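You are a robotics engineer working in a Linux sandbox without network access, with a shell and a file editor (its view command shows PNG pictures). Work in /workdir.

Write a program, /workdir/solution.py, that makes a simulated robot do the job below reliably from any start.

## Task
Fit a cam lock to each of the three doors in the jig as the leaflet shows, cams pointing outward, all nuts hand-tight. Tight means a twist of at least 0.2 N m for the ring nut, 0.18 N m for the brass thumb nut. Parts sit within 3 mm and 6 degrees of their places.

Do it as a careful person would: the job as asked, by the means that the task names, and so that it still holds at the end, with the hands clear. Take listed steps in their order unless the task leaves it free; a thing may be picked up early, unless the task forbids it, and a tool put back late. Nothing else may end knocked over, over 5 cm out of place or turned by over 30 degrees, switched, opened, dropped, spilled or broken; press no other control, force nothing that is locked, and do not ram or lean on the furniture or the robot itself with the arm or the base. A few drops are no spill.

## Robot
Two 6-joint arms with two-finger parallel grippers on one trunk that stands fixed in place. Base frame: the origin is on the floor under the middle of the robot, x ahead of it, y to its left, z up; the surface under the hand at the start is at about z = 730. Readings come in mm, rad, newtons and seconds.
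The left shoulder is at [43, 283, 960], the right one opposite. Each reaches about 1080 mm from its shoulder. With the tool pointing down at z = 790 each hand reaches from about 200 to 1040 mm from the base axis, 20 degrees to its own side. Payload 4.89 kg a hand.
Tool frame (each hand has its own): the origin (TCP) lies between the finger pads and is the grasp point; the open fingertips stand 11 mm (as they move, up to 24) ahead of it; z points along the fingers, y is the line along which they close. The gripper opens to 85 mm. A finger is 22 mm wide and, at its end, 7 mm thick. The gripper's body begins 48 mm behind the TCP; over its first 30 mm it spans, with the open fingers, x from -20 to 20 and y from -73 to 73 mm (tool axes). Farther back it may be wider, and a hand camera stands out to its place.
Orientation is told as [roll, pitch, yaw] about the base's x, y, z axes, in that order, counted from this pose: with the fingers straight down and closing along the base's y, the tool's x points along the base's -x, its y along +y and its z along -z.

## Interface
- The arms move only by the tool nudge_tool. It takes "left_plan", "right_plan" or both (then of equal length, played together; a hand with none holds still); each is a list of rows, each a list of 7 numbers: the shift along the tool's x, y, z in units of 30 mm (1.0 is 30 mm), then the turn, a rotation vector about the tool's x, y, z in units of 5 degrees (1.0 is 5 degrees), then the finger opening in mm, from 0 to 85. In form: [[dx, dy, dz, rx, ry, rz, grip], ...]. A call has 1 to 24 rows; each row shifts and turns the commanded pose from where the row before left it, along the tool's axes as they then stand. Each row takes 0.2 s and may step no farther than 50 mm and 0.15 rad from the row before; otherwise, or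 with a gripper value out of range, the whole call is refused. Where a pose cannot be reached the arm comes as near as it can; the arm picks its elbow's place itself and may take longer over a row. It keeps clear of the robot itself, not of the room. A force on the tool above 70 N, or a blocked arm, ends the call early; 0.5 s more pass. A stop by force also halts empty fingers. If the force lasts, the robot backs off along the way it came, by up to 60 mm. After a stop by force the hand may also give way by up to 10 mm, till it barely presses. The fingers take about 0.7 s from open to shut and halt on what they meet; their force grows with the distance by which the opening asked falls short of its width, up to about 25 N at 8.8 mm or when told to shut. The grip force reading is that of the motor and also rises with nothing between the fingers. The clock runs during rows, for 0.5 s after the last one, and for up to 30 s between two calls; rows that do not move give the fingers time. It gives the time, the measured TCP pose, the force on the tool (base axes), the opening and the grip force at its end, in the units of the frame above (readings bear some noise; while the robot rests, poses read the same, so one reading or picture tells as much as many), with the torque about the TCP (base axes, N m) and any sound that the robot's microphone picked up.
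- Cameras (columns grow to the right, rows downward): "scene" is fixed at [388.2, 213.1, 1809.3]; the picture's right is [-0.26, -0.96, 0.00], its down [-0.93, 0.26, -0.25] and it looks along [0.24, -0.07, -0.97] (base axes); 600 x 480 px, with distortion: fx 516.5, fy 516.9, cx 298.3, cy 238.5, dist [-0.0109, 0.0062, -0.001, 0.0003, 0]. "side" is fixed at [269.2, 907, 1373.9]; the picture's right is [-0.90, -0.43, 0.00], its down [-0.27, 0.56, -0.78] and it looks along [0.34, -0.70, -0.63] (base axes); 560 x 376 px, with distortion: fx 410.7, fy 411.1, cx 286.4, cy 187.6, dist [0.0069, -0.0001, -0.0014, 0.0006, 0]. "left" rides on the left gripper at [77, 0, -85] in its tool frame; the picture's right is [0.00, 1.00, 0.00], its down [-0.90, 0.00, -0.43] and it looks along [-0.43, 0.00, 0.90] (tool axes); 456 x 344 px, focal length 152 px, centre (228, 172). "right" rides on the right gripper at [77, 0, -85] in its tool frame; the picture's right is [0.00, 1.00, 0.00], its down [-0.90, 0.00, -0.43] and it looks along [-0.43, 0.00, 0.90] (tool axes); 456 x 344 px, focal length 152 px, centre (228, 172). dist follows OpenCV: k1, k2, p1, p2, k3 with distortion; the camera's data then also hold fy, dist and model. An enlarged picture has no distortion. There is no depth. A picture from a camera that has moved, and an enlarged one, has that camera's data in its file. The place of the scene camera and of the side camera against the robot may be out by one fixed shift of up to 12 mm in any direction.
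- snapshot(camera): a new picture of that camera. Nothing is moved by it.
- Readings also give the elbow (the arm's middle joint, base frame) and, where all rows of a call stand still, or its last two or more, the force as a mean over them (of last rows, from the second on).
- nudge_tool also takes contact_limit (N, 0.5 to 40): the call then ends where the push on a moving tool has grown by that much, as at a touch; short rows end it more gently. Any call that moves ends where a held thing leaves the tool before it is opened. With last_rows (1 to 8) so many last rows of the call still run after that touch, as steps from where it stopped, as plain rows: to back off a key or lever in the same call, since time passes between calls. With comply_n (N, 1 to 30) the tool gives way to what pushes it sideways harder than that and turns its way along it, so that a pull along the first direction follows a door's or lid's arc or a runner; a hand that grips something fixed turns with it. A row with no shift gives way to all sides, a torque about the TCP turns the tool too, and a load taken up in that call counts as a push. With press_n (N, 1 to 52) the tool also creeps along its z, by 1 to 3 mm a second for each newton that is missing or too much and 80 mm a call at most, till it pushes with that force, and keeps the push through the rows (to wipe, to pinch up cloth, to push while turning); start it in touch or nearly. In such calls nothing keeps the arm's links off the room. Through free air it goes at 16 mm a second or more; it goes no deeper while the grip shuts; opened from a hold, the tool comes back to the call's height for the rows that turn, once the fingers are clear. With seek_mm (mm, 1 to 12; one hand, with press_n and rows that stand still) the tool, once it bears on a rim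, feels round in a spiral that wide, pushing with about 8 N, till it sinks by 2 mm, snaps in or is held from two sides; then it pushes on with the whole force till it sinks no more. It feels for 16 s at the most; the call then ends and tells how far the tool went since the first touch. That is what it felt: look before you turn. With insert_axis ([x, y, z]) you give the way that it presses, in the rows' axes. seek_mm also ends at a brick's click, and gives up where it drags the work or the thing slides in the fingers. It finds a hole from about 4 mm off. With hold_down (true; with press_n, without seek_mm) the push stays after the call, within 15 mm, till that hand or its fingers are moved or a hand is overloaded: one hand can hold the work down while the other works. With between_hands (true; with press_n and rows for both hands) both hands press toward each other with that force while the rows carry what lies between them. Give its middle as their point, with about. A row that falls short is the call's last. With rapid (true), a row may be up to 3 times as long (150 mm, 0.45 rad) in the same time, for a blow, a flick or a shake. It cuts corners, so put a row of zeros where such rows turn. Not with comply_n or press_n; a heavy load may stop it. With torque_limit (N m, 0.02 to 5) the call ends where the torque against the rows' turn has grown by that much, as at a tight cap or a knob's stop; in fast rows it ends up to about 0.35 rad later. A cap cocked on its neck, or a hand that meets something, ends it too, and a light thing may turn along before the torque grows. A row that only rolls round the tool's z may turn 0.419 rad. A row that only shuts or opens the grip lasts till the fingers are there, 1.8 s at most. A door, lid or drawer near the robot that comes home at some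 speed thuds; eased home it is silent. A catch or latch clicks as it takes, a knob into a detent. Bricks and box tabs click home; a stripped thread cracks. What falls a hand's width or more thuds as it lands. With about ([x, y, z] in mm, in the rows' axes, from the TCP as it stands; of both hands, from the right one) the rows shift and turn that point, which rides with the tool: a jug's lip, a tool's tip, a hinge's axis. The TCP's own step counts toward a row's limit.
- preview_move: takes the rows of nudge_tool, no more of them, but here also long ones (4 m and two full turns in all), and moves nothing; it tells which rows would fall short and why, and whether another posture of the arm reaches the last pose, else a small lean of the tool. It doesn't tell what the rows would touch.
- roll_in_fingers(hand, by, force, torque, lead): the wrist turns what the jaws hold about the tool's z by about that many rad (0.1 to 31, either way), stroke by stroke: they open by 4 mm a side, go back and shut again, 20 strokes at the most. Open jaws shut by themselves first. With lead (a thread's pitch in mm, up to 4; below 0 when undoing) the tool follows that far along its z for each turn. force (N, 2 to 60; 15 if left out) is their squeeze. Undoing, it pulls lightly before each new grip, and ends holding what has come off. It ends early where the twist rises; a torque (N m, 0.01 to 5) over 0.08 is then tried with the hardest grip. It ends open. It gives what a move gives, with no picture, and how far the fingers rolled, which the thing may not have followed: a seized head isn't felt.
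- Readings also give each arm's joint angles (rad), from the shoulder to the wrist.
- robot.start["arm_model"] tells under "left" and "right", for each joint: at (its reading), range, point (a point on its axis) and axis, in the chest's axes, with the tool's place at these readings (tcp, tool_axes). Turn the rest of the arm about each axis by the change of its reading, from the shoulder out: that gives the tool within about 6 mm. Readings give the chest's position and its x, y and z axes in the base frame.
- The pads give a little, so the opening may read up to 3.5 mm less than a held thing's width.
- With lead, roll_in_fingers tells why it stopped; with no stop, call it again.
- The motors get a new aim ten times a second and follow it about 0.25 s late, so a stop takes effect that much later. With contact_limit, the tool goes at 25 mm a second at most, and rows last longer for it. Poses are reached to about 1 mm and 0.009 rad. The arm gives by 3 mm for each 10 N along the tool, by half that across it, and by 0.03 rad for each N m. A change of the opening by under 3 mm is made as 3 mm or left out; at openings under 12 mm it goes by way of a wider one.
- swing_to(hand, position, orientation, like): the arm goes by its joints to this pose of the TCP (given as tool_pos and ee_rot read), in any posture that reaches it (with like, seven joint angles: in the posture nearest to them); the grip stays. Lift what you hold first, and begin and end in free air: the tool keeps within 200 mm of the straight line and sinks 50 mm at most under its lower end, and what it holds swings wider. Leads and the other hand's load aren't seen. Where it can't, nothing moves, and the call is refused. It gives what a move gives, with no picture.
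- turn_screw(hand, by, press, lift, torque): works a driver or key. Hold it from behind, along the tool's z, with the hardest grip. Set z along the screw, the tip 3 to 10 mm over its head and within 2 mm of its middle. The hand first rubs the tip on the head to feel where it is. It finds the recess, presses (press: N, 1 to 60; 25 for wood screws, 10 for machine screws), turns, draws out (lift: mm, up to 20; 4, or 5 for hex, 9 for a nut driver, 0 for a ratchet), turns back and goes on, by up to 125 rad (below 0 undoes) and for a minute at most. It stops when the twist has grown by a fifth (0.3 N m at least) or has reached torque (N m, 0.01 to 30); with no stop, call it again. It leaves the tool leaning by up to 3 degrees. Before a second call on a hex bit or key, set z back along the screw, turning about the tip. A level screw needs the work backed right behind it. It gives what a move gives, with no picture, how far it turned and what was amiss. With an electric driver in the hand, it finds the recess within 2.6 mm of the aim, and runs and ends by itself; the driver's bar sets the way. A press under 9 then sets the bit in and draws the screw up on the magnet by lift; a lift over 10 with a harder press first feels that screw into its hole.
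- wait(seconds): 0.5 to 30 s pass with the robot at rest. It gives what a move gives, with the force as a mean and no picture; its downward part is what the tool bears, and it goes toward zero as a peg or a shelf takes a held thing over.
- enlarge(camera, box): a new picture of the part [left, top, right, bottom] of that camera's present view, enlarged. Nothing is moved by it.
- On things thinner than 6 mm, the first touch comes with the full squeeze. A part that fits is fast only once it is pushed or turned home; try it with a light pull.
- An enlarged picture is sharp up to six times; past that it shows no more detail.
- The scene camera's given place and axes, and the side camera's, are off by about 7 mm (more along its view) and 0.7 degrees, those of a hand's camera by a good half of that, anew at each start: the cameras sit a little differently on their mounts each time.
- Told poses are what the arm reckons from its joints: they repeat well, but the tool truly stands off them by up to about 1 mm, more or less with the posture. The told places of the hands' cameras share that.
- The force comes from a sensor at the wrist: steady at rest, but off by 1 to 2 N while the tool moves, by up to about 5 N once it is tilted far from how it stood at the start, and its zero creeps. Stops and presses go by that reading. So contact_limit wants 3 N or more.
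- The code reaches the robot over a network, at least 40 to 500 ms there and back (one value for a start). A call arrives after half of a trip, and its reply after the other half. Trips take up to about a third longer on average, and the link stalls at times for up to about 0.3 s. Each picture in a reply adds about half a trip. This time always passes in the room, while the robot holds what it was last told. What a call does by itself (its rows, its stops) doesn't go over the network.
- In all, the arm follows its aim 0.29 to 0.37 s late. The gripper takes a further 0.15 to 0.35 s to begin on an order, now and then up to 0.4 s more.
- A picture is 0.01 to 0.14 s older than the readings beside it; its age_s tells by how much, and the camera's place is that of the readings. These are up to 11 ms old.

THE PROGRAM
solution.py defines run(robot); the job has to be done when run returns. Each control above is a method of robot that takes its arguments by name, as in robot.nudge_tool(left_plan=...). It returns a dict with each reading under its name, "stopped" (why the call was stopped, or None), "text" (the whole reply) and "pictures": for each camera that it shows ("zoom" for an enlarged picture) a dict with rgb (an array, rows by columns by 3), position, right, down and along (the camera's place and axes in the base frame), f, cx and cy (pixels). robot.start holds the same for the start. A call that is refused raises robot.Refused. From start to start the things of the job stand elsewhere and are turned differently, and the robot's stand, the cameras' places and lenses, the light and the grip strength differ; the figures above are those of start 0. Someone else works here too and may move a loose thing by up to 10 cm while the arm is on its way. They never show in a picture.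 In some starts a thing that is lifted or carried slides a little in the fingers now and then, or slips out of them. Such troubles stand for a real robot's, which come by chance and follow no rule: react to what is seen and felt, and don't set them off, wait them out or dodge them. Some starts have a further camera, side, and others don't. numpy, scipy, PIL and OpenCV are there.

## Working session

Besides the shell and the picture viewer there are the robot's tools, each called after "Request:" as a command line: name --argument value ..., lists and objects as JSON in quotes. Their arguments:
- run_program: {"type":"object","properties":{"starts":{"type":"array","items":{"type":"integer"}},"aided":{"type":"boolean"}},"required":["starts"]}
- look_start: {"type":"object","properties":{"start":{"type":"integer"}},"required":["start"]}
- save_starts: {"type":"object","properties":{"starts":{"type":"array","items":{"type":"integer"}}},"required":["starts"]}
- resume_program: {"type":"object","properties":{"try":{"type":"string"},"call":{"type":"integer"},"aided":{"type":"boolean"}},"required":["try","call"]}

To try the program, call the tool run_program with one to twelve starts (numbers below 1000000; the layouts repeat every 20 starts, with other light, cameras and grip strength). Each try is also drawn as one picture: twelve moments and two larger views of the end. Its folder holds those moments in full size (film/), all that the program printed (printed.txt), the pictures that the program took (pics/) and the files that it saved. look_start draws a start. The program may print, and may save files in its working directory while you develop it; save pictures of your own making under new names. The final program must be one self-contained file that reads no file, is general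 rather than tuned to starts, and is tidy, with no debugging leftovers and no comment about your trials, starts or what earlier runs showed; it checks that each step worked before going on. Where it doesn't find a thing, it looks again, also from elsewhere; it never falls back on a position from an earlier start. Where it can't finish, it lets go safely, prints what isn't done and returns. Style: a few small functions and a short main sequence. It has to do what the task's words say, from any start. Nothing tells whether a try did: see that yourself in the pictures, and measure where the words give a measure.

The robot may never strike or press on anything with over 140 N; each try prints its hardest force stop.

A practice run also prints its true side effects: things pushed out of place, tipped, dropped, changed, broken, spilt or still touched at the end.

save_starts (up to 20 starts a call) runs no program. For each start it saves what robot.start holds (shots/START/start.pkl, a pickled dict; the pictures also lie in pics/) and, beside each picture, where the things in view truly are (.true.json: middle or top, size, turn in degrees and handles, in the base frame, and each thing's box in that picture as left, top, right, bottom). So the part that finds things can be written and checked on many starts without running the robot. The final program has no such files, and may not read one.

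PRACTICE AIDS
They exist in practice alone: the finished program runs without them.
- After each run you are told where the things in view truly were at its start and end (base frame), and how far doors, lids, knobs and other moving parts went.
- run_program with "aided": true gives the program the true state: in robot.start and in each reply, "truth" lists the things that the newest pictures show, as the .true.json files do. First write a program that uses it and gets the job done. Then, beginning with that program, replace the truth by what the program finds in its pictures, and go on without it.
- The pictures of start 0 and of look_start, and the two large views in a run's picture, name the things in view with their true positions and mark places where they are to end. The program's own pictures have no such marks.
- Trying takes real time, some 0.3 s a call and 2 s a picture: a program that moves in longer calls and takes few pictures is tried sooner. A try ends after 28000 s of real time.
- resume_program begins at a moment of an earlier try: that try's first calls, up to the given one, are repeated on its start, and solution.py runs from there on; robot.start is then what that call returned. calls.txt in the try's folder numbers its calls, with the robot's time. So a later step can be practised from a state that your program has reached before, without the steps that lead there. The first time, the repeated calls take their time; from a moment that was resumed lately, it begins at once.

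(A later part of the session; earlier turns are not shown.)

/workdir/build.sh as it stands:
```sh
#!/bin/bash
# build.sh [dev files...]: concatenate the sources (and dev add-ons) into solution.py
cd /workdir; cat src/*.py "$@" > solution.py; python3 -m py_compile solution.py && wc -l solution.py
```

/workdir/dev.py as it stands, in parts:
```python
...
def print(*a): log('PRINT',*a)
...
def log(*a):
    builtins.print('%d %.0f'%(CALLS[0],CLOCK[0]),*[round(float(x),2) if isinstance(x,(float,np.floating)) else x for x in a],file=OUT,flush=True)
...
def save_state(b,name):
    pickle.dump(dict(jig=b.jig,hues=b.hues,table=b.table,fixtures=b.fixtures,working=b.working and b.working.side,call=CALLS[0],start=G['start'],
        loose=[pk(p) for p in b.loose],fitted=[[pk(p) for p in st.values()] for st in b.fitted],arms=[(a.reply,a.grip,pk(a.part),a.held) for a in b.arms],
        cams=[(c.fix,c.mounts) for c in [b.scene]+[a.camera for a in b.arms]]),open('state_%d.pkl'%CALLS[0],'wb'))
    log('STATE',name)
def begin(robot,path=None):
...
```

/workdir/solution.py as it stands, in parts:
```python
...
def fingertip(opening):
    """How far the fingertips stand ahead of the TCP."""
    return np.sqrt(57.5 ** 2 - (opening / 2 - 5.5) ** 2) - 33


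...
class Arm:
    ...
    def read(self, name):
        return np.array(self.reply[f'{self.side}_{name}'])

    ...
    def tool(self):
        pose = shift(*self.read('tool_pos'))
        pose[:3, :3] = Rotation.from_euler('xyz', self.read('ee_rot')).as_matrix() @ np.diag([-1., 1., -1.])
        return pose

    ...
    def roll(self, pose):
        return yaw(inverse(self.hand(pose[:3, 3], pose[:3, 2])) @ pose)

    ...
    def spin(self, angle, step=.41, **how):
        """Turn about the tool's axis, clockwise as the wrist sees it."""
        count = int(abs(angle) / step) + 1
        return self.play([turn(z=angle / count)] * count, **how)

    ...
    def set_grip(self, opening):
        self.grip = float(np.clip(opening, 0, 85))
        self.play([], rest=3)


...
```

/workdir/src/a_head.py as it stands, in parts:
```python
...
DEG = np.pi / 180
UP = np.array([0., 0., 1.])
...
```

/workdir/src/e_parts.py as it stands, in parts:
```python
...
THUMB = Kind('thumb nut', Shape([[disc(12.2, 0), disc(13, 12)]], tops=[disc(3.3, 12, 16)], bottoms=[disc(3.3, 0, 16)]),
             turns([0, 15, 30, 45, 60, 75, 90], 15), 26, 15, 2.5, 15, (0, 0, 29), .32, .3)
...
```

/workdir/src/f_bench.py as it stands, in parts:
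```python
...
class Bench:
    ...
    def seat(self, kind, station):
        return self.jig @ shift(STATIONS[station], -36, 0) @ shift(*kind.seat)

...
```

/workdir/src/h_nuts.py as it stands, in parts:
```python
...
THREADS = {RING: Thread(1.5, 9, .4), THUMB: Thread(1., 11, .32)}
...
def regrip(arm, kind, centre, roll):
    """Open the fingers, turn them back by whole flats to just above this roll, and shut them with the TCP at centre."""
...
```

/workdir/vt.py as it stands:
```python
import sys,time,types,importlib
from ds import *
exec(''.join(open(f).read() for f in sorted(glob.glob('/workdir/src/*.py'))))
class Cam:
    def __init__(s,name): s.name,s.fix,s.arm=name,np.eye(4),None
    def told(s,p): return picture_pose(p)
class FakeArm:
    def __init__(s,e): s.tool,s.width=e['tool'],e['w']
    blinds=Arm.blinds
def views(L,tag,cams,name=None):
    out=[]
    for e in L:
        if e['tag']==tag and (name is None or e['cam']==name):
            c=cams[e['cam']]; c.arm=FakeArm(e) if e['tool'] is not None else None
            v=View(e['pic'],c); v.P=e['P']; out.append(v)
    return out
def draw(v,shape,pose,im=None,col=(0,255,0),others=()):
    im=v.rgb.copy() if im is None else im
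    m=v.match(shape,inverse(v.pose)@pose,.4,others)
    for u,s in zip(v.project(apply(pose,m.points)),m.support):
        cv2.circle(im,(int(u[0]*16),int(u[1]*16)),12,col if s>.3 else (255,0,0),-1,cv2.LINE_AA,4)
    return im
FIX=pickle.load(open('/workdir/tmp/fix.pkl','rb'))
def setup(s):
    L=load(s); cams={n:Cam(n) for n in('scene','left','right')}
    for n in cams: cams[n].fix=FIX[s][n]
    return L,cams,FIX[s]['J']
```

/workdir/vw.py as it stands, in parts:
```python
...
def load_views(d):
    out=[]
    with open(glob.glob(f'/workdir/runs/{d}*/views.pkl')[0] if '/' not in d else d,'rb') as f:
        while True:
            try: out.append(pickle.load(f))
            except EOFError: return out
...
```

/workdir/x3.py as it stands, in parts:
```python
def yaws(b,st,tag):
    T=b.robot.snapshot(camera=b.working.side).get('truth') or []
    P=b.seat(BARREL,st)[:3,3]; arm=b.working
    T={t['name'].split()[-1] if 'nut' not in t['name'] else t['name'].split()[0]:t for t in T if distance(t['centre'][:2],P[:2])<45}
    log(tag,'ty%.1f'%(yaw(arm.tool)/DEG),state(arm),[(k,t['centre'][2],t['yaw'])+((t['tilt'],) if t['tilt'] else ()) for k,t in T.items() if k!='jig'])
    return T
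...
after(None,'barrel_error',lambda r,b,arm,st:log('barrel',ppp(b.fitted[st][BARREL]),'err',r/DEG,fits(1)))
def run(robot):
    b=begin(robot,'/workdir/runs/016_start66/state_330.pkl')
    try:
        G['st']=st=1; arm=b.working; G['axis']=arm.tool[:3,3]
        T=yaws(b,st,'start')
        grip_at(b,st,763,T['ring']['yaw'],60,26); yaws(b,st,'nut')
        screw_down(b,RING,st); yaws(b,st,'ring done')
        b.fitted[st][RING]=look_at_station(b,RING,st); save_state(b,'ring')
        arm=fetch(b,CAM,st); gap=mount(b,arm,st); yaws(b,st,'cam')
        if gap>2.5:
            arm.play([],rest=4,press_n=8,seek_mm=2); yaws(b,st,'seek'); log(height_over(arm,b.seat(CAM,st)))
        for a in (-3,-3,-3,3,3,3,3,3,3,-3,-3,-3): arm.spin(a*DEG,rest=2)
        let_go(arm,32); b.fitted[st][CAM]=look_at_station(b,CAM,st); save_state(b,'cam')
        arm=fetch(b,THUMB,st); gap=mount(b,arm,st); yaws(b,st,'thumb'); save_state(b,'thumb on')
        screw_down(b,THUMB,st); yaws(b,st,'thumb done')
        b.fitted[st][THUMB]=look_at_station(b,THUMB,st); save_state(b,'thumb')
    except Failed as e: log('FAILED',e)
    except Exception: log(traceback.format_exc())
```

Request:
resume_program --try "016_start66" --call 330 --aided true

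```text
start 66: the program ran to its end; ended at 1146 s after 205 calls; force stops 0; side effects: lock cam0 is still touched; lock thumb0 is still touched; picture: runs/019_start66/film.png
truly, at the start (base frame, mm): door jig middle [565.0, 201.0, 742.0], turned 166.0 degrees; lock barrel middle [508.0, -62.0, 760.0], turned 113.0 degrees; red pigeonhole door middle [622.0, 498.0, 752.0], turned -81.0 degrees; lock cam middle [646.0, -68.0, 749.0], turned -90.0 degrees; lock barrel middle [528.0, 13.0, 739.0], turned 176.0 degrees; yellow pigeonhole door middle [636.0, 411.0, 752.0], turned -81.0 degrees; lock cam middle [646.0, -130.0, 749.0], turned -90.0 degrees; lock barrel middle [768.0, -178.0, 738.0], turned -5.0 degrees; blue pigeonhole door middle [607.0, 584.0, 752.0], turned -81.0 degrees; lock cam middle [646.0, -192.0, 749.0], turned -90.0 degrees; ring nut middle [577.0, -68.0, 742.0], turned -90.0 degrees; brass thumb nut middle [504.0, -14.0, 736.0], turned 52.0 degrees; ring nut middle [577.0, -130.0, 742.0], turned -90.0 degrees; brass thumb nut middle [520.0, -116.0, 744.0], turned 84.0 degrees; ring nut middle [675.0, -228.0, 742.0], turned -89.0 degrees; brass thumb nut middle [582.0, -236.0, 741.0], turned -103.0 degrees
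truly, at the end (base frame, mm): door jig middle [565.0, 201.0, 742.0], turned 166.0 degrees; lock barrel middle [671.0, 212.0, 768.0], turned 164.0 degrees; red pigeonhole door middle [662.0, 177.0, 756.0], turned 166.0 degrees; lock cam middle [580.0, 249.0, 775.0], turned 158.0 degrees; lock barrel middle [575.0, 236.0, 768.0], turned 159.0 degrees; yellow pigeonhole door middle [565.0, 201.0, 756.0], turned 165.0 degrees; lock cam middle [646.0, -130.0, 749.0], turned -90.0 degrees; lock barrel middle [477.0, 261.0, 768.0], turned -14.0 degrees; blue pigeonhole door middle [468.0, 226.0, 756.0], turned 166.0 degrees; lock cam middle [646.0, -192.0, 749.0], turned -90.0 degrees; ring nut middle [575.0, 236.0, 764.0], turned -50.0 degrees; brass thumb nut middle [575.0, 236.0, 785.0], turned 170.0 degrees; ring nut middle [577.0, -130.0, 742.0], turned -90.0 degrees; brass thumb nut middle [520.0, -116.0, 744.0], turned 84.0 degrees; ring nut middle [675.0, -228.0, 742.0], turned -89.0 degrees; brass thumb nut middle [582.0, -236.0, 741.0], turned -103.0 degrees
```

```bash
cd /workdir; cut -c1-250 runs/019_start66/out.txt
```

```text
331 0 start ty96.2 [573.3 235.3 791.1] F[0.4 0.8 0.4] T[-0.11  0.05  0.01] w39.5/0 [('barrel', 768.0, 154.0), ('door', 756.0, 166.0), ('ring', 765.0, -54.0)]
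339 834 nut ty156.4 [572.6 235.6 787. ] F[0.6 1.  0.1] T[-0.13  0.09  0.  ] w26.0/29 [('barrel', 768.0, 154.0), ('door', 756.0, 166.0), ('ring', 765.0, -54.0)]
340 835   > nudge_tool {'press_n': 5, 'torque_limit': 0.1} ['stopped in row 2 (left hand): the torque grew by the amount asked; the commanded pose is now the measured one']
341 835 spin 142 ty151.9 [572.5 235.2 786.9] F[-1.7  0.4 -0.1] T[-0.02  0.11 -0.33] w26.0/29 [('barrel', 768.0, 154.0), ('door', 756.0, 167.0), ('ring', 765.0, -58.0)]
347 845 spin -25 ty-122.3 [572.7 235.  785.8] F[0.2 0.5 0.1] T[-0.08  0.08 -0.01] w26.0/29 [('barrel', 768.0, 161.0), ('door', 756.0, 166.0), ('ring', 765.0, -33.0)]
348 845 barrel lock barrel [573.  235.4 768.9] t0.0 y163.9 | true d[ 0.   0.6 -0.9] y161.0 t0 err -4.31 [0.58]
350 848 spin -4 ty-117.6 [572.7 235.  785.8] F[-0.2  0.6  0.2] T[-0.08 -0.03 -0.02] w26.0/29 [('barrel', 768.0, 166.0), ('door', 756.0, 166.0), ('ring', 765.0, -29.0)]
351 848 barrel lock barrel [573.1 235.4 768.9] t0.0 y166.9 | true d[-0.1  0.6 -0.9] y166.0 t0 err -1.39 [0.59]
353 850 spin -1 ty-116.2 [572.7 235.  785.8] F[-0.1  0.7 -0.5] T[-0.08 -0.03 -0.01] w26.0/29 [('barrel', 768.0, 168.0), ('door', 756.0, 166.0), ('ring', 765.0, -27.0)]
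354 850 barrel lock barrel [572.9 235.4 768.9] t0.0 y167.6 | true d[ 0.1  0.6 -0.9] y168.0 t0 err -0.64 [0.6]
356 856   > nudge_tool {'press_n': 15, 'torque_limit': 0.2} ['stopped in row 8 (left hand): the torque grew by the amount asked; the commanded pose is now the measured one']
357 856 spin 50 ty-131.2 [573.3 235.1 785.4] F[0.6 0.7 1.3] T[-0.1   0.08 -0.02] w26.0/29 [('barrel', 768.0, 167.0), ('door', 756.0, 166.0), ('ring', 765.0, -41.0)]
359 858 spin 2 ty-132.9 [573.7 235.  785.3] F[-3.6  1.4 14.8] T[-0.06  0.07  0.19] w26.0/29 [('barrel', 768.0, 166.0), ('door', 756.0, 165.0), ('ring', 764.0, -42.0)]
361 860 spin 2 ty-134.5 [573.7 234.9 785.5] F[-3.4  1.3 15. ] T[-0.07  0.12  0.26] w26.0/29 [('barrel', 768.0, 166.0), ('door', 756.0, 165.0), ('ring', 764.0, -44.0)]
363 862 spin 2 ty-136.7 [573.7 235.  785.4] F[-1.3 -0.8 14.9] T[-0.11  0.03  0.33] w26.0/29 [('barrel', 768.0, 166.0), ('door', 756.0, 165.0), ('ring', 764.0, -46.0)]
365 864 spin 2 ty-138.6 [573.8 234.9 785.3] F[-4.1  1.  14.8] T[-0.09  0.06  0.38] w26.0/29 [('barrel', 768.0, 165.0), ('door', 756.0, 165.0), ('ring', 764.0, -48.0)]
367 866 spin 2 ty-140.4 [573.8 235.  785.3] F[-1.9 -0.3 14. ] T[-0.16  0.    0.45] w26.5/28 [('barrel', 768.0, 165.0), ('door', 756.0, 165.0), ('ring', 764.0, -49.0)]
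370 870 ring done ty-141.0 [573.2 235.7 814.1] F[ 0.1  0.5 -0.3] T[-0.07  0.01 -0.03] w40.3/0 [('barrel', 768.0, 165.0), ('door', 756.0, 165.0), ('ring', 765.0, -49.0)]
376 877 locate ring nut [574.4 235.5 765.4] t0.7 y10.6 | true d[ 0.6  0.5 -0.4] y-49.0 t0 [0.75]
376 877 STATE ring
382 886 locate cam [645.9 -68.  749.8] t0.3 y-89.9 | true d[ 0.1  0.  -0.8] y-90.0 t0 [0.58]
382 886 plan left open 32 lean 0 slant 0 roll -29 tip [0.  0.  0.5]
386 895 picked [660.  -68.4 770. ] F[ 0.6  0.6 -0.1] T[-0.09  0.08  0.  ] w20.0/29
390 903 seat [ 0.66 -0.81  0.  ] y1.0 [ 0.66 -0.81  0.  ] y1.0 [0.57]
392 906 hold [0.21 0.19 0.21] [-0.    0.32  0.02] [0.49, 0.55] w 20.0
397 918   > nudge_tool {'contact_limit': 4} ['stopped in row 21 (left hand): CONTACT']
397 918 mounted, gap 0.6 [574.2 235.  796. ] F[ 0.1 -0.1  0.2] T[0.02 0.   0.  ] w20.0/29
398 918 cam ty77.1 [574.2 235.  796. ] F[ 0.1 -0.1  0.2] T[0.02 0.   0.  ] w20.0/29 [('cam', 775.0, 167.0), ('barrel', 768.0, 165.0), ('door', 756.0, 165.0), ('ring', 765.0, -49.0)]
400 919 spin -3 ty79.9 [574.2 234.9 796. ] F[0.9 0.7 0.8] T[-0.07  0.05 -0.02] w20.0/29 [('cam', 775.0, 170.0), ('barrel', 768.0, 165.0), ('door', 756.0, 165.0), ('ring', 765.0, -49.0)]
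402 922 spin -3 ty82.9 [573.9 234.9 796.1] F[-0.7  0.   0.9] T[ 0.06  0.08 -0.15] w20.0/29 [('cam', 775.0, 173.0), ('barrel', 768.0, 167.0), ('door', 756.0, 166.0), ('ring', 765.0, -48.0)]
404 924 spin -3 ty85.2 [573.5 235.1 796.2] F[-2.4 -1.4  0.4] T[-0.02  0.06 -0.54] w20.3/29 [('cam', 775.0, 174.0), ('barrel', 768.0, 168.0), ('door', 756.0, 167.0), ('ring', 765.0, -47.0)]
406 926 spin 3 ty83.4 [574.4 235.1 796.1] F[ 0.1  0.7 -0.6] T[-0.1   0.01  0.  ] w20.0/28 [('cam', 775.0, 173.0, 1), ('barrel', 768.0, 167.0), ('door', 756.0, 166.0), ('ring', 765.0, -48.0)]
408 928 spin 3 ty80.1 [574.4 235.1 795.9] F[0.3 0.1 0. ] T[-0.01  0.04  0.  ] w20.0/29 [('cam', 775.0, 170.0, 1), ('barrel', 768.0, 167.0), ('door', 756.0, 166.0), ('ring', 765.0, -48.0)]
410 930 spin 3 ty77.2 [574.4 235.1 795.9] F[0.7 0.9 0.1] T[-0.12  0.09  0.  ] w20.0/29 [('cam', 775.0, 167.0, 1), ('barrel', 768.0, 167.0), ('door', 756.0, 166.0), ('ring', 765.0, -48.0)]
412 932 spin 3 ty74.4 [574.4 235.1 795.9] F[0.  1.  0.2] T[-0.14 -0.02 -0.01] w20.0/29 [('cam', 775.0, 164.0, 1), ('barrel', 768.0, 167.0), ('door', 756.0, 166.0), ('ring', 765.0, -48.0)]
414 934 spin 3 ty71.3 [574.4 235.1 795.9] F[0.3 0.7 0.5] T[-0.09 -0.01 -0.01] w20.0/29 [('cam', 775.0, 161.0), ('barrel', 768.0, 167.0), ('door', 756.0, 165.0), ('ring', 765.0, -48.0)]
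416 936 spin 3 ty68.2 [574.6 235.1 796. ] F[0.1 0.3 0.1] T[-0.07 -0.01  0.62] w20.3/29 [('cam', 775.0, 159.0), ('barrel', 768.0, 165.0), ('door', 756.0, 165.0), ('ring', 765.0, -49.0)]
418 938 spin -3 ty71.0 [574.5 235.1 795.9] F[ 0.3  0.5 -0.1] T[-0.1   0.04 -0.01] w20.0/28 [('cam', 775.0, 162.0), ('barrel', 768.0, 165.0), ('door', 756.0, 165.0), ('ring', 765.0, -49.0)]
420 940 spin -3 ty74.1 [574.5 235.1 795.9] F[0.2 0.5 0.3] T[-0.06  0.    0.  ] w20.0/28 [('cam', 775.0, 165.0), ('barrel', 768.0, 165.0), ('door', 756.0, 165.0), ('ring', 765.0, -49.0)]
422 942 spin -3 ty77.1 [574.5 235.  795.9] F[-0.1  0.6  0. ] T[-0.09 -0.03  0.  ] w20.0/29 [('cam', 775.0, 168.0), ('barrel', 768.0, 165.0), ('door', 756.0, 165.0), ('ring', 765.0, -49.0)]
430 952 locate cam [577.5 249.2 775.1] t4.7 y167.2 | true d[ 0.5 -0.2 -0.1] y168.0 t4 [0.59]
430 952 STATE cam
436 962 locate thumb nut [503.5 -14.1 736.7] t0.3 y1.8 | true d[ 0.5  0.1 -0.7] y52.0 t0 [0.66]
436 962 plan left open 38 lean 0 slant 0 roll 56 tip [0.  0.  2.5]
444 978 picked [504.6 -14.8 756.9] F[0.  1.  0.3] T[-0.13  0.    0.  ] w26.0/29
448 986 seat [ 0.58 -0.45  0.  ] y0.0 [ 0.58 -0.45  0.  ] y0.0 [0.63]
450 988 hold [-0.54  0.08 -0.3 ] [ 0.    0.37 -0.  ] [0.5, 0.55] w 26.0
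455 999   > nudge_tool {'contact_limit': 4} ['stopped in row 13 (left hand): CONTACT']
455 999 mounted, gap 6.53 [574.2 236.  811.6] F[0.  1.  0.2] T[-0.12 -0.01 -0.01] w26.0/29
456 999 thumb ty-134.5 [574.2 236.  811.6] F[0.  1.  0.2] T[-0.12 -0.01 -0.01] w26.0/29 [('cam', 775.0, 166.0, 4), ('barrel', 768.0, 166.0), ('door', 756.0, 165.0), ('ring', 765.0, -48.0), ('brass', 791.0, -172.0)]
456 999 STATE thumb on
458 1003 spin 211 ty14.3 [574.2 235.7 810.9] F[-1.3  0.7  4.6] T[-0.14  0.05  0.02] w26.0/29 [('cam', 775.0, 165.0, 4), ('barrel', 768.0, 165.0), ('door', 756.0, 165.0), ('ring', 765.0, -49.0), ('brass', 790.0, -22.0)]
464 1019 spin 300 ty29.3 [574.6 236.2 810.1] F[-0.6  0.9  4.8] T[-0.07  0.06  0.02] w26.0/29 [('cam', 774.0, 165.0, 6), ('barrel', 768.0, 165.0), ('door', 756.0, 165.0), ('ring', 765.0, -49.0), ('brass', 790.0, 37.0)]
470 1034 spin 300 ty29.6 [574.2 235.4 809.5] F[-1.   1.   4.3] T[-0.04  0.05  0.01] w24.4/29 [('cam', 774.0, 165.0, 6), ('barrel', 768.0, 165.0), ('door', 756.0, 165.0), ('ring', 765.0, -49.0), ('brass', 789.0, 98.0)]
476 1047 spin 300 ty29.5 [574.  235.7 808.3] F[-0.5  0.7  4.7] T[-0.03  0.07  0.02] w26.0/29 [('cam', 774.0, 165.0, 6), ('barrel', 768.0, 165.0), ('door', 756.0, 165.0), ('ring', 765.0, -49.0), ('brass', 788.0, 158.0)]
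482 1062 spin 300 ty29.2 [574.4 236.2 807.6] F[-0.8  0.   4.5] T[-0.03  0.06  0.01] w26.0/29 [('cam', 774.0, 165.0, 6), ('barrel', 768.0, 165.0), ('door', 756.0, 165.0), ('ring', 765.0, -49.0), ('brass', 787.0, -142.0)]
488 1076 spin 300 ty29.2 [574.1 235.9 806.8] F[-2.5 -0.8  6. ] T[-0.03  0.12  0.01] w24.4/29 [('cam', 775.0, 165.0, 5), ('barrel', 768.0, 165.0), ('door', 756.0, 165.0), ('ring', 765.0, -49.0), ('brass', 786.0, -83.0)]
494 1091 spin 300 ty29.5 [574.  235.9 805.9] F[-1.9  1.1  4.7] T[-0.11 -0.01  0.01] w26.0/29 [('cam', 775.0, 165.0, 2), ('barrel', 768.0, 165.0), ('door', 756.0, 165.0), ('ring', 765.0, -49.0), ('brass', 785.0, -23.0)]
499 1106   > nudge_tool {'press_n': 5, 'torque_limit': 0.1} ['stopped in row 15 (left hand): the torque grew by the amount asked; the commanded pose is now the measured one']
500 1106 spin 300 ty168.6 [573.9 235.9 804.4] F[-1.   0.5  0.9] T[ 0.05  0.04 -0.14] w24.4/29 [('cam', 775.0, 166.0), ('barrel', 768.0, 166.0), ('door', 756.0, 166.0), ('ring', 765.0, -48.0), ('brass', 785.0, -169.0)]
506 1118   > nudge_tool {'press_n': 15, 'torque_limit': 0.16} ['stopped in row 6 (left hand): the torque grew by the amount asked; the commanded pose is now the measured one']
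507 1118 spin 50 ty-140.4 [574.6 235.9 802.6] F[0.2 1.2 0.9] T[-0.12 -0.03 -0.03] w25.2/28 [('cam', 775.0, 166.0), ('barrel', 768.0, 166.0), ('door', 756.0, 166.0), ('ring', 765.0, -48.0), ('brass', 785.0, -170.0)]
509 1120 spin 2 ty-142.2 [574.9 235.9 802.5] F[-3.6  1.6 15.4] T[-0.08  0.07  0.06] w25.2/29 [('cam', 775.0, 165.0), ('barrel', 768.0, 165.0), ('door', 756.0, 165.0), ('ring', 764.0, -49.0), ('brass', 785.0, -171.0)]
511 1122 spin 2 ty-144.2 [575.  236.  802.6] F[-3.2  1.1 15.1] T[0.03 0.11 0.04] w24.7/28 [('cam', 775.0, 164.0), ('barrel', 768.0, 165.0), ('door', 756.0, 165.0), ('ring', 764.0, -49.0), ('brass', 785.0, -171.0)]
513 1124 spin 2 ty-146.0 [575.2 235.9 802.6] F[-2.8  0.9 15.2] T[0.03 0.13 0.14] w24.7/29 [('cam', 775.0, 164.0), ('barrel', 768.0, 164.0), ('door', 756.0, 165.0), ('ring', 764.0, -50.0), ('brass', 785.0, -171.0)]
515 1126 spin 2 ty-147.7 [575.2 235.9 802.6] F[-2.9  0.7 14.9] T[0.02 0.16 0.18] w24.4/29 [('cam', 775.0, 164.0), ('barrel', 768.0, 164.0), ('door', 756.0, 165.0), ('ring', 764.0, -50.0), ('brass', 785.0, -172.0)]
517 1127 spin 2 ty-149.7 [575.3 235.9 802.6] F[-3.8  1.3 15. ] T[-0.09  0.06  0.19] w24.4/29 [('cam', 775.0, 164.0), ('barrel', 768.0, 164.0), ('door', 756.0, 165.0), ('ring', 764.0, -50.0), ('brass', 785.0, -174.0)]
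519 1129 spin 2 ty-152.0 [575.4 235.9 802.6] F[-3.   0.5 14.8] T[0.02 0.17 0.2 ] w24.4/29 [('cam', 775.0, 163.0), ('barrel', 768.0, 163.0), ('door', 756.0, 165.0), ('ring', 764.0, -50.0), ('brass', 785.0, -176.0)]
521 1132 spin 2 ty-153.7 [575.4 235.9 802.6] F[-3.2  0.6 15.3] T[0.   0.13 0.19] w24.4/29 [('cam', 775.0, 163.0), ('barrel', 768.0, 163.0), ('door', 756.0, 165.0), ('ring', 764.0, -50.0), ('brass', 785.0, -178.0)]
523 1134 spin 2 ty-155.7 [575.5 235.9 802.6] F[-3.   1.2 15.3] T[0.02 0.1  0.22] w24.4/29 [('cam', 775.0, 162.0), ('barrel', 768.0, 163.0), ('door', 756.0, 165.0), ('ring', 764.0, -50.0), ('brass', 785.0, -179.0)]
525 1136 spin 2 ty-157.9 [575.5 235.9 802.6] F[-2.8  0.8 14.8] T[-0.01  0.18  0.22] w24.4/29 [('cam', 775.0, 162.0), ('barrel', 768.0, 162.0), ('door', 756.0, 165.0), ('ring', 764.0, -50.0), ('brass', 785.0, 179.0)]
527 1137 spin 2 ty-159.6 [575.5 235.8 802.6] F[-0.7  3.  14.7] T[-0.05  0.21  0.23] w24.4/28 [('cam', 775.0, 161.0), ('barrel', 768.0, 162.0), ('door', 756.0, 165.0), ('ring', 764.0, -50.0), ('brass', 785.0, 177.0)]
529 1139 spin 2 ty-161.8 [575.5 235.8 802.6] F[-2.8  0.9 16. ] T[-0.05  0.2   0.24] w24.4/29 [('cam', 775.0, 161.0), ('barrel', 768.0, 161.0), ('door', 756.0, 165.0), ('ring', 764.0, -50.0), ('brass', 785.0, 175.0)]
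531 1141 spin 2 ty-163.5 [575.5 235.8 802.6] F[-1.7 -0.9 14.2] T[-0.06  0.03  0.23] w24.4/28 [('cam', 775.0, 160.0), ('barrel', 768.0, 161.0), ('door', 756.0, 165.0), ('ring', 764.0, -50.0), ('brass', 785.0, 174.0)]
533 1144 spin 2 ty-165.8 [575.5 235.8 802.6] F[ 0.4  0.7 13.8] T[0.04 0.02 0.25] w24.4/29 [('cam', 775.0, 160.0), ('barrel', 768.0, 160.0), ('door', 756.0, 165.0), ('ring', 764.0, -50.0), ('brass', 785.0, 172.0)]
535 1145 spin 2 ty-167.6 [575.6 235.7 802.6] F[ 0.6  1.1 14.4] T[-0.15  0.04  0.21] w24.4/29 [('cam', 775.0, 158.0), ('barrel', 768.0, 159.0), ('door', 756.0, 165.0), ('ring', 764.0, -50.0), ('brass', 785.0, 170.0)]
535 1145 FAILED the thumb nut does not get tight
```

```bash
cd /workdir && cat vw.py && python3 - <<'E'
from vw import *
E=load_views('019_start66')
print([(e['call'],e['by']) for e in E])
import cv2,numpy as np
ims=[cv2.imdecode(e['png'],1) for e in E if e['call'] in (348,434,436,440,441,442,446,450)]
print([i.shape for i in ims])
ims=[cv2.resize(i,(456,344))[...,::-1] for i in ims]
while len(ims)%3: ims.append(ims[0]*0)
cv2.imwrite('tmp/m.png',np.vstack([np.hstack(ims[k:k+3]) for k in range(0,len(ims),3)]))
E
```

```text
from vt import *
def load_views(d):
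    out=[]
    with open(glob.glob(f'/workdir/runs/{d}*/views.pkl')[0] if '/' not in d else d,'rb') as f:
        while True:
            try: out.append(pickle.load(f))
            except EOFError: return out
def mk(e):
    c=Cam(e['cam']); c.fix=e['fix']; T=e['told']
    v=View(dict(rgb=cv2.imdecode(e['png'],1),f=e['f'],cx=e['centre'][0]+.5,cy=e['centre'][1]+.5,position=T[:3,3],along=T[:3,2],right=T[:3,0]),c)
    v.blinds=e['blinds']; v.P=e['point']; v.e=e; return v
def between(E,a,b): return [mk(e) for e in E if a<=e['call']<=b]
[(348, 'barrel_error'), (351, 'barrel_error'), (354, 'barrel_error'), (372, 'close_views'), (374, 'close_views'), (376, 'close_views'), (378, 'close_views'), (380, 'close_views'), (382, 'close_views'), (384, 'pick_up'), (388, 'close_views'), (390, 'close_views'), (392, 'check_hold'), (426, 'close_views'), (428, 'close_views'), (430, 'close_views'), (432, 'close_views'), (434, 'close_views'), (436, 'close_views'), (438, 'pick_up'), (446, 'close_views'), (448, 'close_views'), (450, 'check_hold')]
[(344, 456, 3), (344, 456, 3), (344, 456, 3), (344, 456, 3), (344, 456, 3)]
```

View /workdir/tmp/m.png

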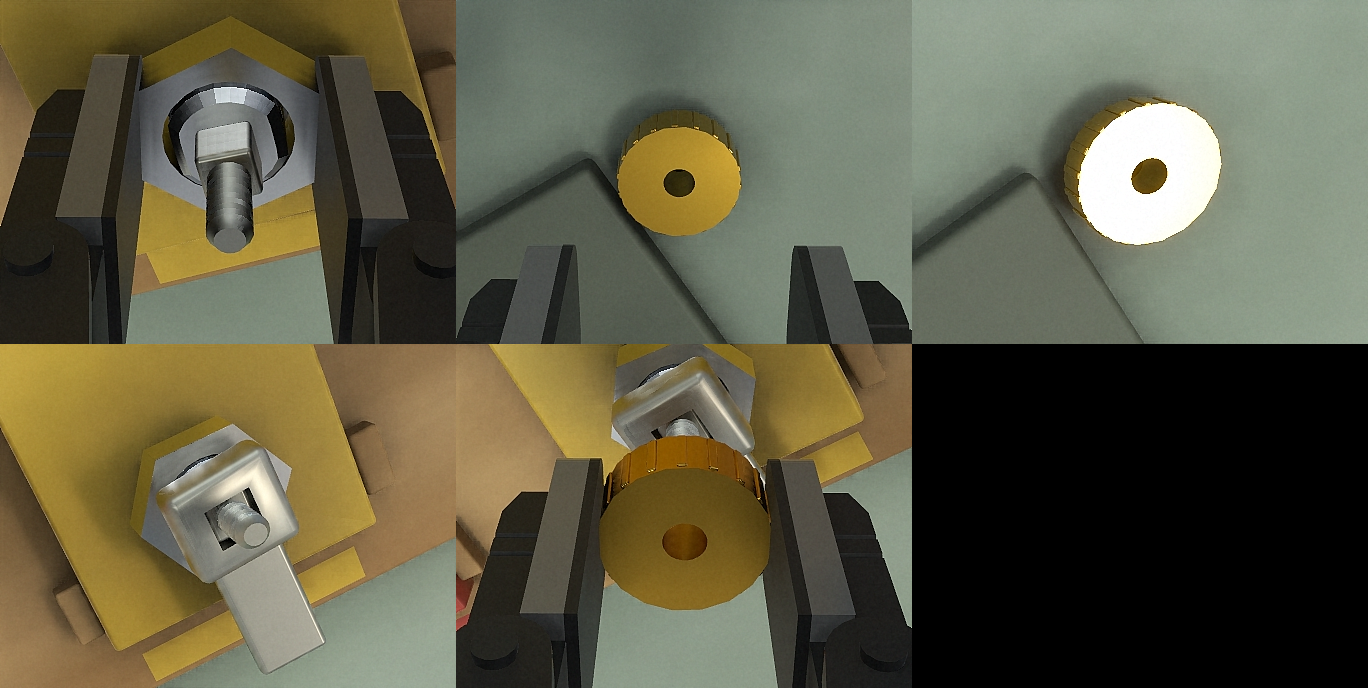

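```bash
cd /workdir && sed -n '456,478p' runs/019_start66/calls.txt; python3 - <<'E'
s=open('/workdir/x3.py').read()
i=s.index('def run(')
s=s[:i]+'''
def run(robot):
    b=begin(robot,'/workdir/runs/019_start66/state_456.pkl')
    try:
        G['st']=st=1; arm=b.working; kind=THUMB; seat=b.seat(kind,st)
        THREADS[THUMB].length=6
        end=np.r_[arm.tool[:2, 3], seat[2, 3] + kind.tips + fingertip(kind.width)]
        arm.part=None; left=6
        while left>1:
            angle = min(160 * DEG - arm.roll(arm.tool), 300 * DEG, (left-.6)*2*np.pi)
            arm.spin(angle,.41,torque_limit=.1); left-=angle/2/np.pi
            regrip(arm,kind,end+left*UP,-165*DEG)
        save_state(b,'near')
        arm.spin(300*DEG,.15,torque_limit=.06); 
        regrip(arm,kind,end,-100*DEG)
        for k in range(12): arm.spin(4*DEG,rest=0)
        for k in range(8): arm.spin(10*DEG,rest=0)
        arm.set_grip(40); yaws(b,st,'open')
    except Failed as e: log('FAILED',e)
    except Exception: log(traceback.format_exc())
'''
open('/workdir/x3.py','w').write(s)
E
./build.sh dev.py x3.py
```

```text
456 999.1 s snapshot
457 1002.8 s nudge_tool
458 1003.1 s snapshot
459 1005.6 s nudge_tool
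460 1009.4 s nudge_tool
461 1010.8 s nudge_tool
462 1012.8 s nudge_tool
463 1018.6 s nudge_tool
464 1018.9 s snapshot
465 1021.6 s nudge_tool
466 1025.2 s nudge_tool
467 1026.5 s nudge_tool
468 1028.6 s nudge_tool
469 1033.5 s nudge_tool
470 1033.8 s snapshot
471 1036.3 s nudge_tool
472 1039.9 s nudge_tool
473 1041.2 s nudge_tool
474 1043.4 s nudge_tool
475 1047.4 s nudge_tool
476 1047.7 s snapshot
477 1050.2 s nudge_tool
478 1053.8 s nudge_tool
1387 solution.py
```

Request:
resume_program --try "019_start66" --call 456 --aided true

```text
start 66: the program ran to its end; ended at 1146 s after 91 calls; force stops 0; side effects: none; picture: runs/020_start66/film.png
truly, at the start (base frame, mm): door jig middle [565.0, 201.0, 742.0], turned 166.0 degrees; lock barrel middle [508.0, -62.0, 760.0], turned 113.0 degrees; red pigeonhole door middle [622.0, 498.0, 752.0], turned -81.0 degrees; lock cam middle [646.0, -68.0, 749.0], turned -90.0 degrees; lock barrel middle [528.0, 13.0, 739.0], turned 176.0 degrees; yellow pigeonhole door middle [636.0, 411.0, 752.0], turned -81.0 degrees; lock cam middle [646.0, -130.0, 749.0], turned -90.0 degrees; lock barrel middle [768.0, -178.0, 738.0], turned -5.0 degrees; blue pigeonhole door middle [607.0, 584.0, 752.0], turned -81.0 degrees; lock cam middle [646.0, -192.0, 749.0], turned -90.0 degrees; ring nut middle [577.0, -68.0, 742.0], turned -90.0 degrees; brass thumb nut middle [504.0, -14.0, 736.0], turned 52.0 degrees; ring nut middle [577.0, -130.0, 742.0], turned -90.0 degrees; brass thumb nut middle [520.0, -116.0, 744.0], turned 84.0 degrees; ring nut middle [675.0, -228.0, 742.0], turned -89.0 degrees; brass thumb nut middle [582.0, -236.0, 741.0], turned -103.0 degrees
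truly, at the end (base frame, mm): door jig middle [565.0, 201.0, 742.0], turned 166.0 degrees; lock barrel middle [671.0, 212.0, 768.0], turned 164.0 degrees; red pigeonhole door middle [661.0, 177.0, 756.0], turned 166.0 degrees; lock cam middle [587.0, 244.0, 775.0], turned 123.0 degrees; lock barrel middle [575.0, 236.0, 768.0], turned 123.0 degrees; yellow pigeonhole door middle [566.0, 202.0, 756.0], turned 166.0 degrees; lock cam middle [646.0, -130.0, 749.0], turned -90.0 degrees; lock barrel middle [477.0, 261.0, 768.0], turned -14.0 degrees; blue pigeonhole door middle [468.0, 226.0, 756.0], turned 166.0 degrees; lock cam middle [646.0, -192.0, 749.0], turned -90.0 degrees; ring nut middle [575.0, 236.0, 765.0], turned -72.0 degrees; brass thumb nut middle [575.0, 236.0, 785.0], turned 123.0 degrees; ring nut middle [577.0, -130.0, 742.0], turned -90.0 degrees; brass thumb nut middle [520.0, -116.0, 744.0], turned 84.0 degrees; ring nut middle [675.0, -228.0, 742.0], turned -89.0 degrees; brass thumb nut middle [582.0, -236.0, 741.0], turned -103.0 degrees
```

```bash
cd /workdir; cut -c1-250 runs/020_start66/out.txt | sed "s/'//g; s/(barrel, 768.0,/(b/; s/(door, 756.0,/(d/"
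```

```text
458 1002 spin 211 ty14.6 [573.9 235.8 812.8] F[ 1.1 -0.6  0.4] T[-0.17  0.05  0.01] w26.0/29 [(cam, 775.0, 167.0, 6), (barrel, 769.0, 166.0, 1), (d 165.0, 1), (ring, 765.0, -49.0, 1), (brass, 791.0, -23.0, 1)]
464 1016 spin 300 ty29.3 [574.5 236.4 810.3] F[ 0.3  0.3 -0.3] T[-0.05 -0.04  0.01] w26.0/29 [(cam, 775.0, 167.0, 8), (b 166.0), (d 165.0), (ring, 765.0, -49.0), (brass, 790.0, 37.0)]
470 1030 spin 300 ty29.5 [574.1 235.5 809.8] F[ 0.8  0.2 -0.2] T[-0.04  0.1   0.  ] w24.4/29 [(cam, 774.0, 167.0, 9), (b 166.0), (d 165.0), (ring, 765.0, -49.0), (brass, 789.0, 97.0)]
476 1044 spin 300 ty29.4 [574.  236.3 809.1] F[0.5 0.5 0.6] T[-0.06  0.08  0.01] w26.0/29 [(cam, 774.0, 166.0, 9), (b 166.0), (d 165.0), (ring, 765.0, -49.0), (brass, 788.0, 157.0)]
482 1058 spin 300 ty29.3 [574.9 236.3 808.1] F[ 1.2  0.2 -0.2] T[-0.1   0.09  0.02] w26.0/29 [(cam, 774.0, 166.0, 8), (b 165.0), (d 165.0), (ring, 765.0, -49.0), (brass, 787.0, -143.0)]
488 1072 spin 300 ty29.3 [573.7 235.5 807.1] F[0.5 0.2 0.2] T[-0.08  0.    0.01] w24.4/29 [(cam, 775.0, 166.0, 5), (b 165.0), (d 165.0), (ring, 765.0, -49.0), (brass, 786.0, -83.0)]
494 1085 spin 233 ty96.7 [574.6 236.3 806.3] F[0.3 0.2 0. ] T[-0.03  0.02  0.01] w26.0/29 [(cam, 775.0, 165.0, 2), (b 165.0), (d 165.0), (ring, 765.0, -49.0), (brass, 786.0, 44.0)]
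498 1094 STATE near
500 1103   > nudge_tool {torque_limit: 0.06} [stopped in row 3 (left hand): the torque grew by the amount asked; the commanded pose is now the measured one]
501 1103 spin 300 ty122.0 [573.4 235.8 806.2] F[-0.3  0.4 -0.2] T[ 0.    0.07 -0.16] w24.4/29 [(cam, 775.0, 167.0), (b 167.0), (d 167.0), (ring, 765.0, -48.0), (brass, 785.0, -170.0)]
507 1113 spin 4 ty-91.2 [574.5 236.7 805.3] F[0.8 0.7 0.1] T[-0.07  0.01  0.08] w26.0/29 [(cam, 775.0, 165.0), (b 165.0), (d 165.0), (ring, 765.0, -49.0), (brass, 785.0, -172.0)]
509 1114 spin 4 ty-95.3 [574.5 236.7 805.3] F[0.6 0.1 0.3] T[-0.01  0.05  0.04] w25.5/29 [(cam, 775.0, 165.0), (b 165.0), (d 165.0), (ring, 765.0, -49.0), (brass, 785.0, -172.0)]
511 1116 spin 4 ty-99.6 [574.6 236.7 805.3] F[ 0.3  0.1 -0.3] T[ 0.    0.   -0.02] w25.2/28 [(cam, 775.0, 165.0), (b 165.0), (d 165.0), (ring, 765.0, -49.0), (brass, 785.0, -172.0)]
513 1117 spin 4 ty-103.2 [574.6 236.7 805.3] F[0.3 0.  0. ] T[-0.01 -0.02  0.09] w24.4/29 [(cam, 775.0, 165.0), (b 165.0), (d 165.0), (ring, 765.0, -49.0), (brass, 785.0, -172.0)]
515 1119 spin 4 ty-107.3 [574.7 236.7 805.3] F[ 0.9  0.6 -0.1] T[-0.08  0.1   0.17] w24.4/29 [(cam, 775.0, 165.0), (b 165.0), (d 165.0), (ring, 765.0, -50.0), (brass, 785.0, -175.0)]
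517 1121 spin 4 ty-111.0 [574.7 236.8 805.3] F[-0.4 -0.3  0.2] T[ 0.04 -0.09  0.21] w24.4/29 [(cam, 775.0, 165.0), (b 165.0), (d 165.0), (ring, 765.0, -50.0), (brass, 785.0, -179.0)]
519 1122 spin 4 ty-114.9 [574.8 236.8 805.3] F[ 0.9 -0.2 -0.6] T[0.03 0.1  0.25] w24.4/29 [(cam, 775.0, 164.0), (b 164.0), (d 165.0), (ring, 765.0, -50.0), (brass, 785.0, 178.0)]
521 1124 spin 4 ty-118.9 [575.  236.7 805.2] F[ 1.   0.1 -0.1] T[-0.01  0.11  0.29] w24.4/29 [(cam, 775.0, 164.0), (b 164.0), (d 165.0), (ring, 765.0, -50.0), (brass, 785.0, 174.0)]
523 1125 spin 4 ty-122.9 [574.9 236.5 805.2] F[0.2 0.2 0.1] T[-0.06 -0.03  0.34] w24.4/30 [(cam, 775.0, 164.0), (b 164.0), (d 165.0), (ring, 765.0, -50.0), (brass, 785.0, 171.0)]
525 1127 spin 4 ty-126.8 [575.  236.6 805.2] F[-0.3  0.4  0. ] T[-0.08 -0.07  0.4 ] w24.7/29 [(cam, 775.0, 163.0), (b 163.0), (d 165.0), (ring, 765.0, -50.0), (brass, 785.0, 167.0)]
527 1129 spin 4 ty-130.7 [575.1 236.6 805.2] F[1.9 1.8 0. ] T[-0.13  0.05  0.4 ] w24.7/28 [(cam, 775.0, 163.0), (b 163.0), (d 165.0), (ring, 765.0, -50.0), (brass, 785.0, 164.0)]
529 1130 spin 4 ty-134.7 [574.9 236.3 805.2] F[ 0.9 -0.2 -0.1] T[0.03 0.06 0.39] w25.2/29 [(cam, 775.0, 162.0), (b 162.0), (d 165.0), (ring, 765.0, -50.0), (brass, 785.0, 163.0)]
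531 1132 spin 10 ty-144.9 [575.1 236.3 805.1] F[ 0.9 -0.4 -0.1] T[-0.02  0.04  0.29] w26.0/29 [(cam, 775.0, 162.0), (b 162.0), (d 165.0), (ring, 765.0, -50.0), (brass, 785.0, 162.0)]
533 1134 spin 10 ty-155.1 [574.9 236.5 805.4] F[ 2.1 -1.7  0.2] T[-0.09 -0.01  0.18] w26.5/29 [(cam, 775.0, 161.0, 1), (b 162.0, 1), (d 165.0, 1), (ring, 765.0, -50.0, 1), (brass, 785.0, 162.0, 1)]
535 1135 spin 10 ty-165.2 [574.8 236.6 805.1] F[ 0.9 -0.2  0.2] T[-0.08  0.03  0.05] w25.5/28 [(cam, 775.0, 161.0), (b 162.0), (d 165.0), (ring, 765.0, -50.0), (brass, 785.0, 162.0)]
537 1137 spin 10 ty-175.1 [575.1 236.5 805.2] F[ 1.6 -0.4  0.3] T[-0.08  0.06  0.15] w24.4/29 [(cam, 775.0, 161.0), (b 161.0), (d 165.0), (ring, 765.0, -50.0), (brass, 785.0, 162.0)]
539 1139 spin 10 ty174.8 [575.  236.3 805.2] F[-0.3 -0.2 -0.3] T[-0.01 -0.02  0.14] w24.4/29 [(cam, 775.0, 154.0), (b 154.0), (d 165.0), (ring, 765.0, -50.0), (brass, 785.0, 154.0)]
541 1140 spin 10 ty164.7 [574.9 236.2 805.2] F[ 0.   0.1 -0.3] T[-0.04  0.04  0.08] w24.4/29 [(cam, 775.0, 143.0), (b 144.0), (d 165.0), (ring, 765.0, -54.0), (brass, 785.0, 144.0)]
543 1142 spin 10 ty154.7 [574.9 236.2 805.2] F[-0.1  0.5  0.1] T[-0.05 -0.02  0.  ] w24.4/29 [(cam, 775.0, 133.0), (b 134.0), (d 165.0), (ring, 765.0, -62.0), (brass, 785.0, 134.0)]
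545 1143 spin 10 ty144.3 [575.  236.  805.3] F[0.4 0.5 0.2] T[-0.1   0.06 -0.01] w24.4/29 [(cam, 775.0, 123.0), (b 123.0), (d 165.0), (ring, 765.0, -72.0), (brass, 785.0, 123.0)]
547 1146 open ty144.3 [575.  236.  805.4] F[0.4 0.6 0.2] T[-0.08  0.06 -0.01] w39.5/0 [(cam, 775.0, 123.0), (b 123.0), (d 166.0), (ring, 765.0, -72.0), (brass, 785.0, 123.0)]
```

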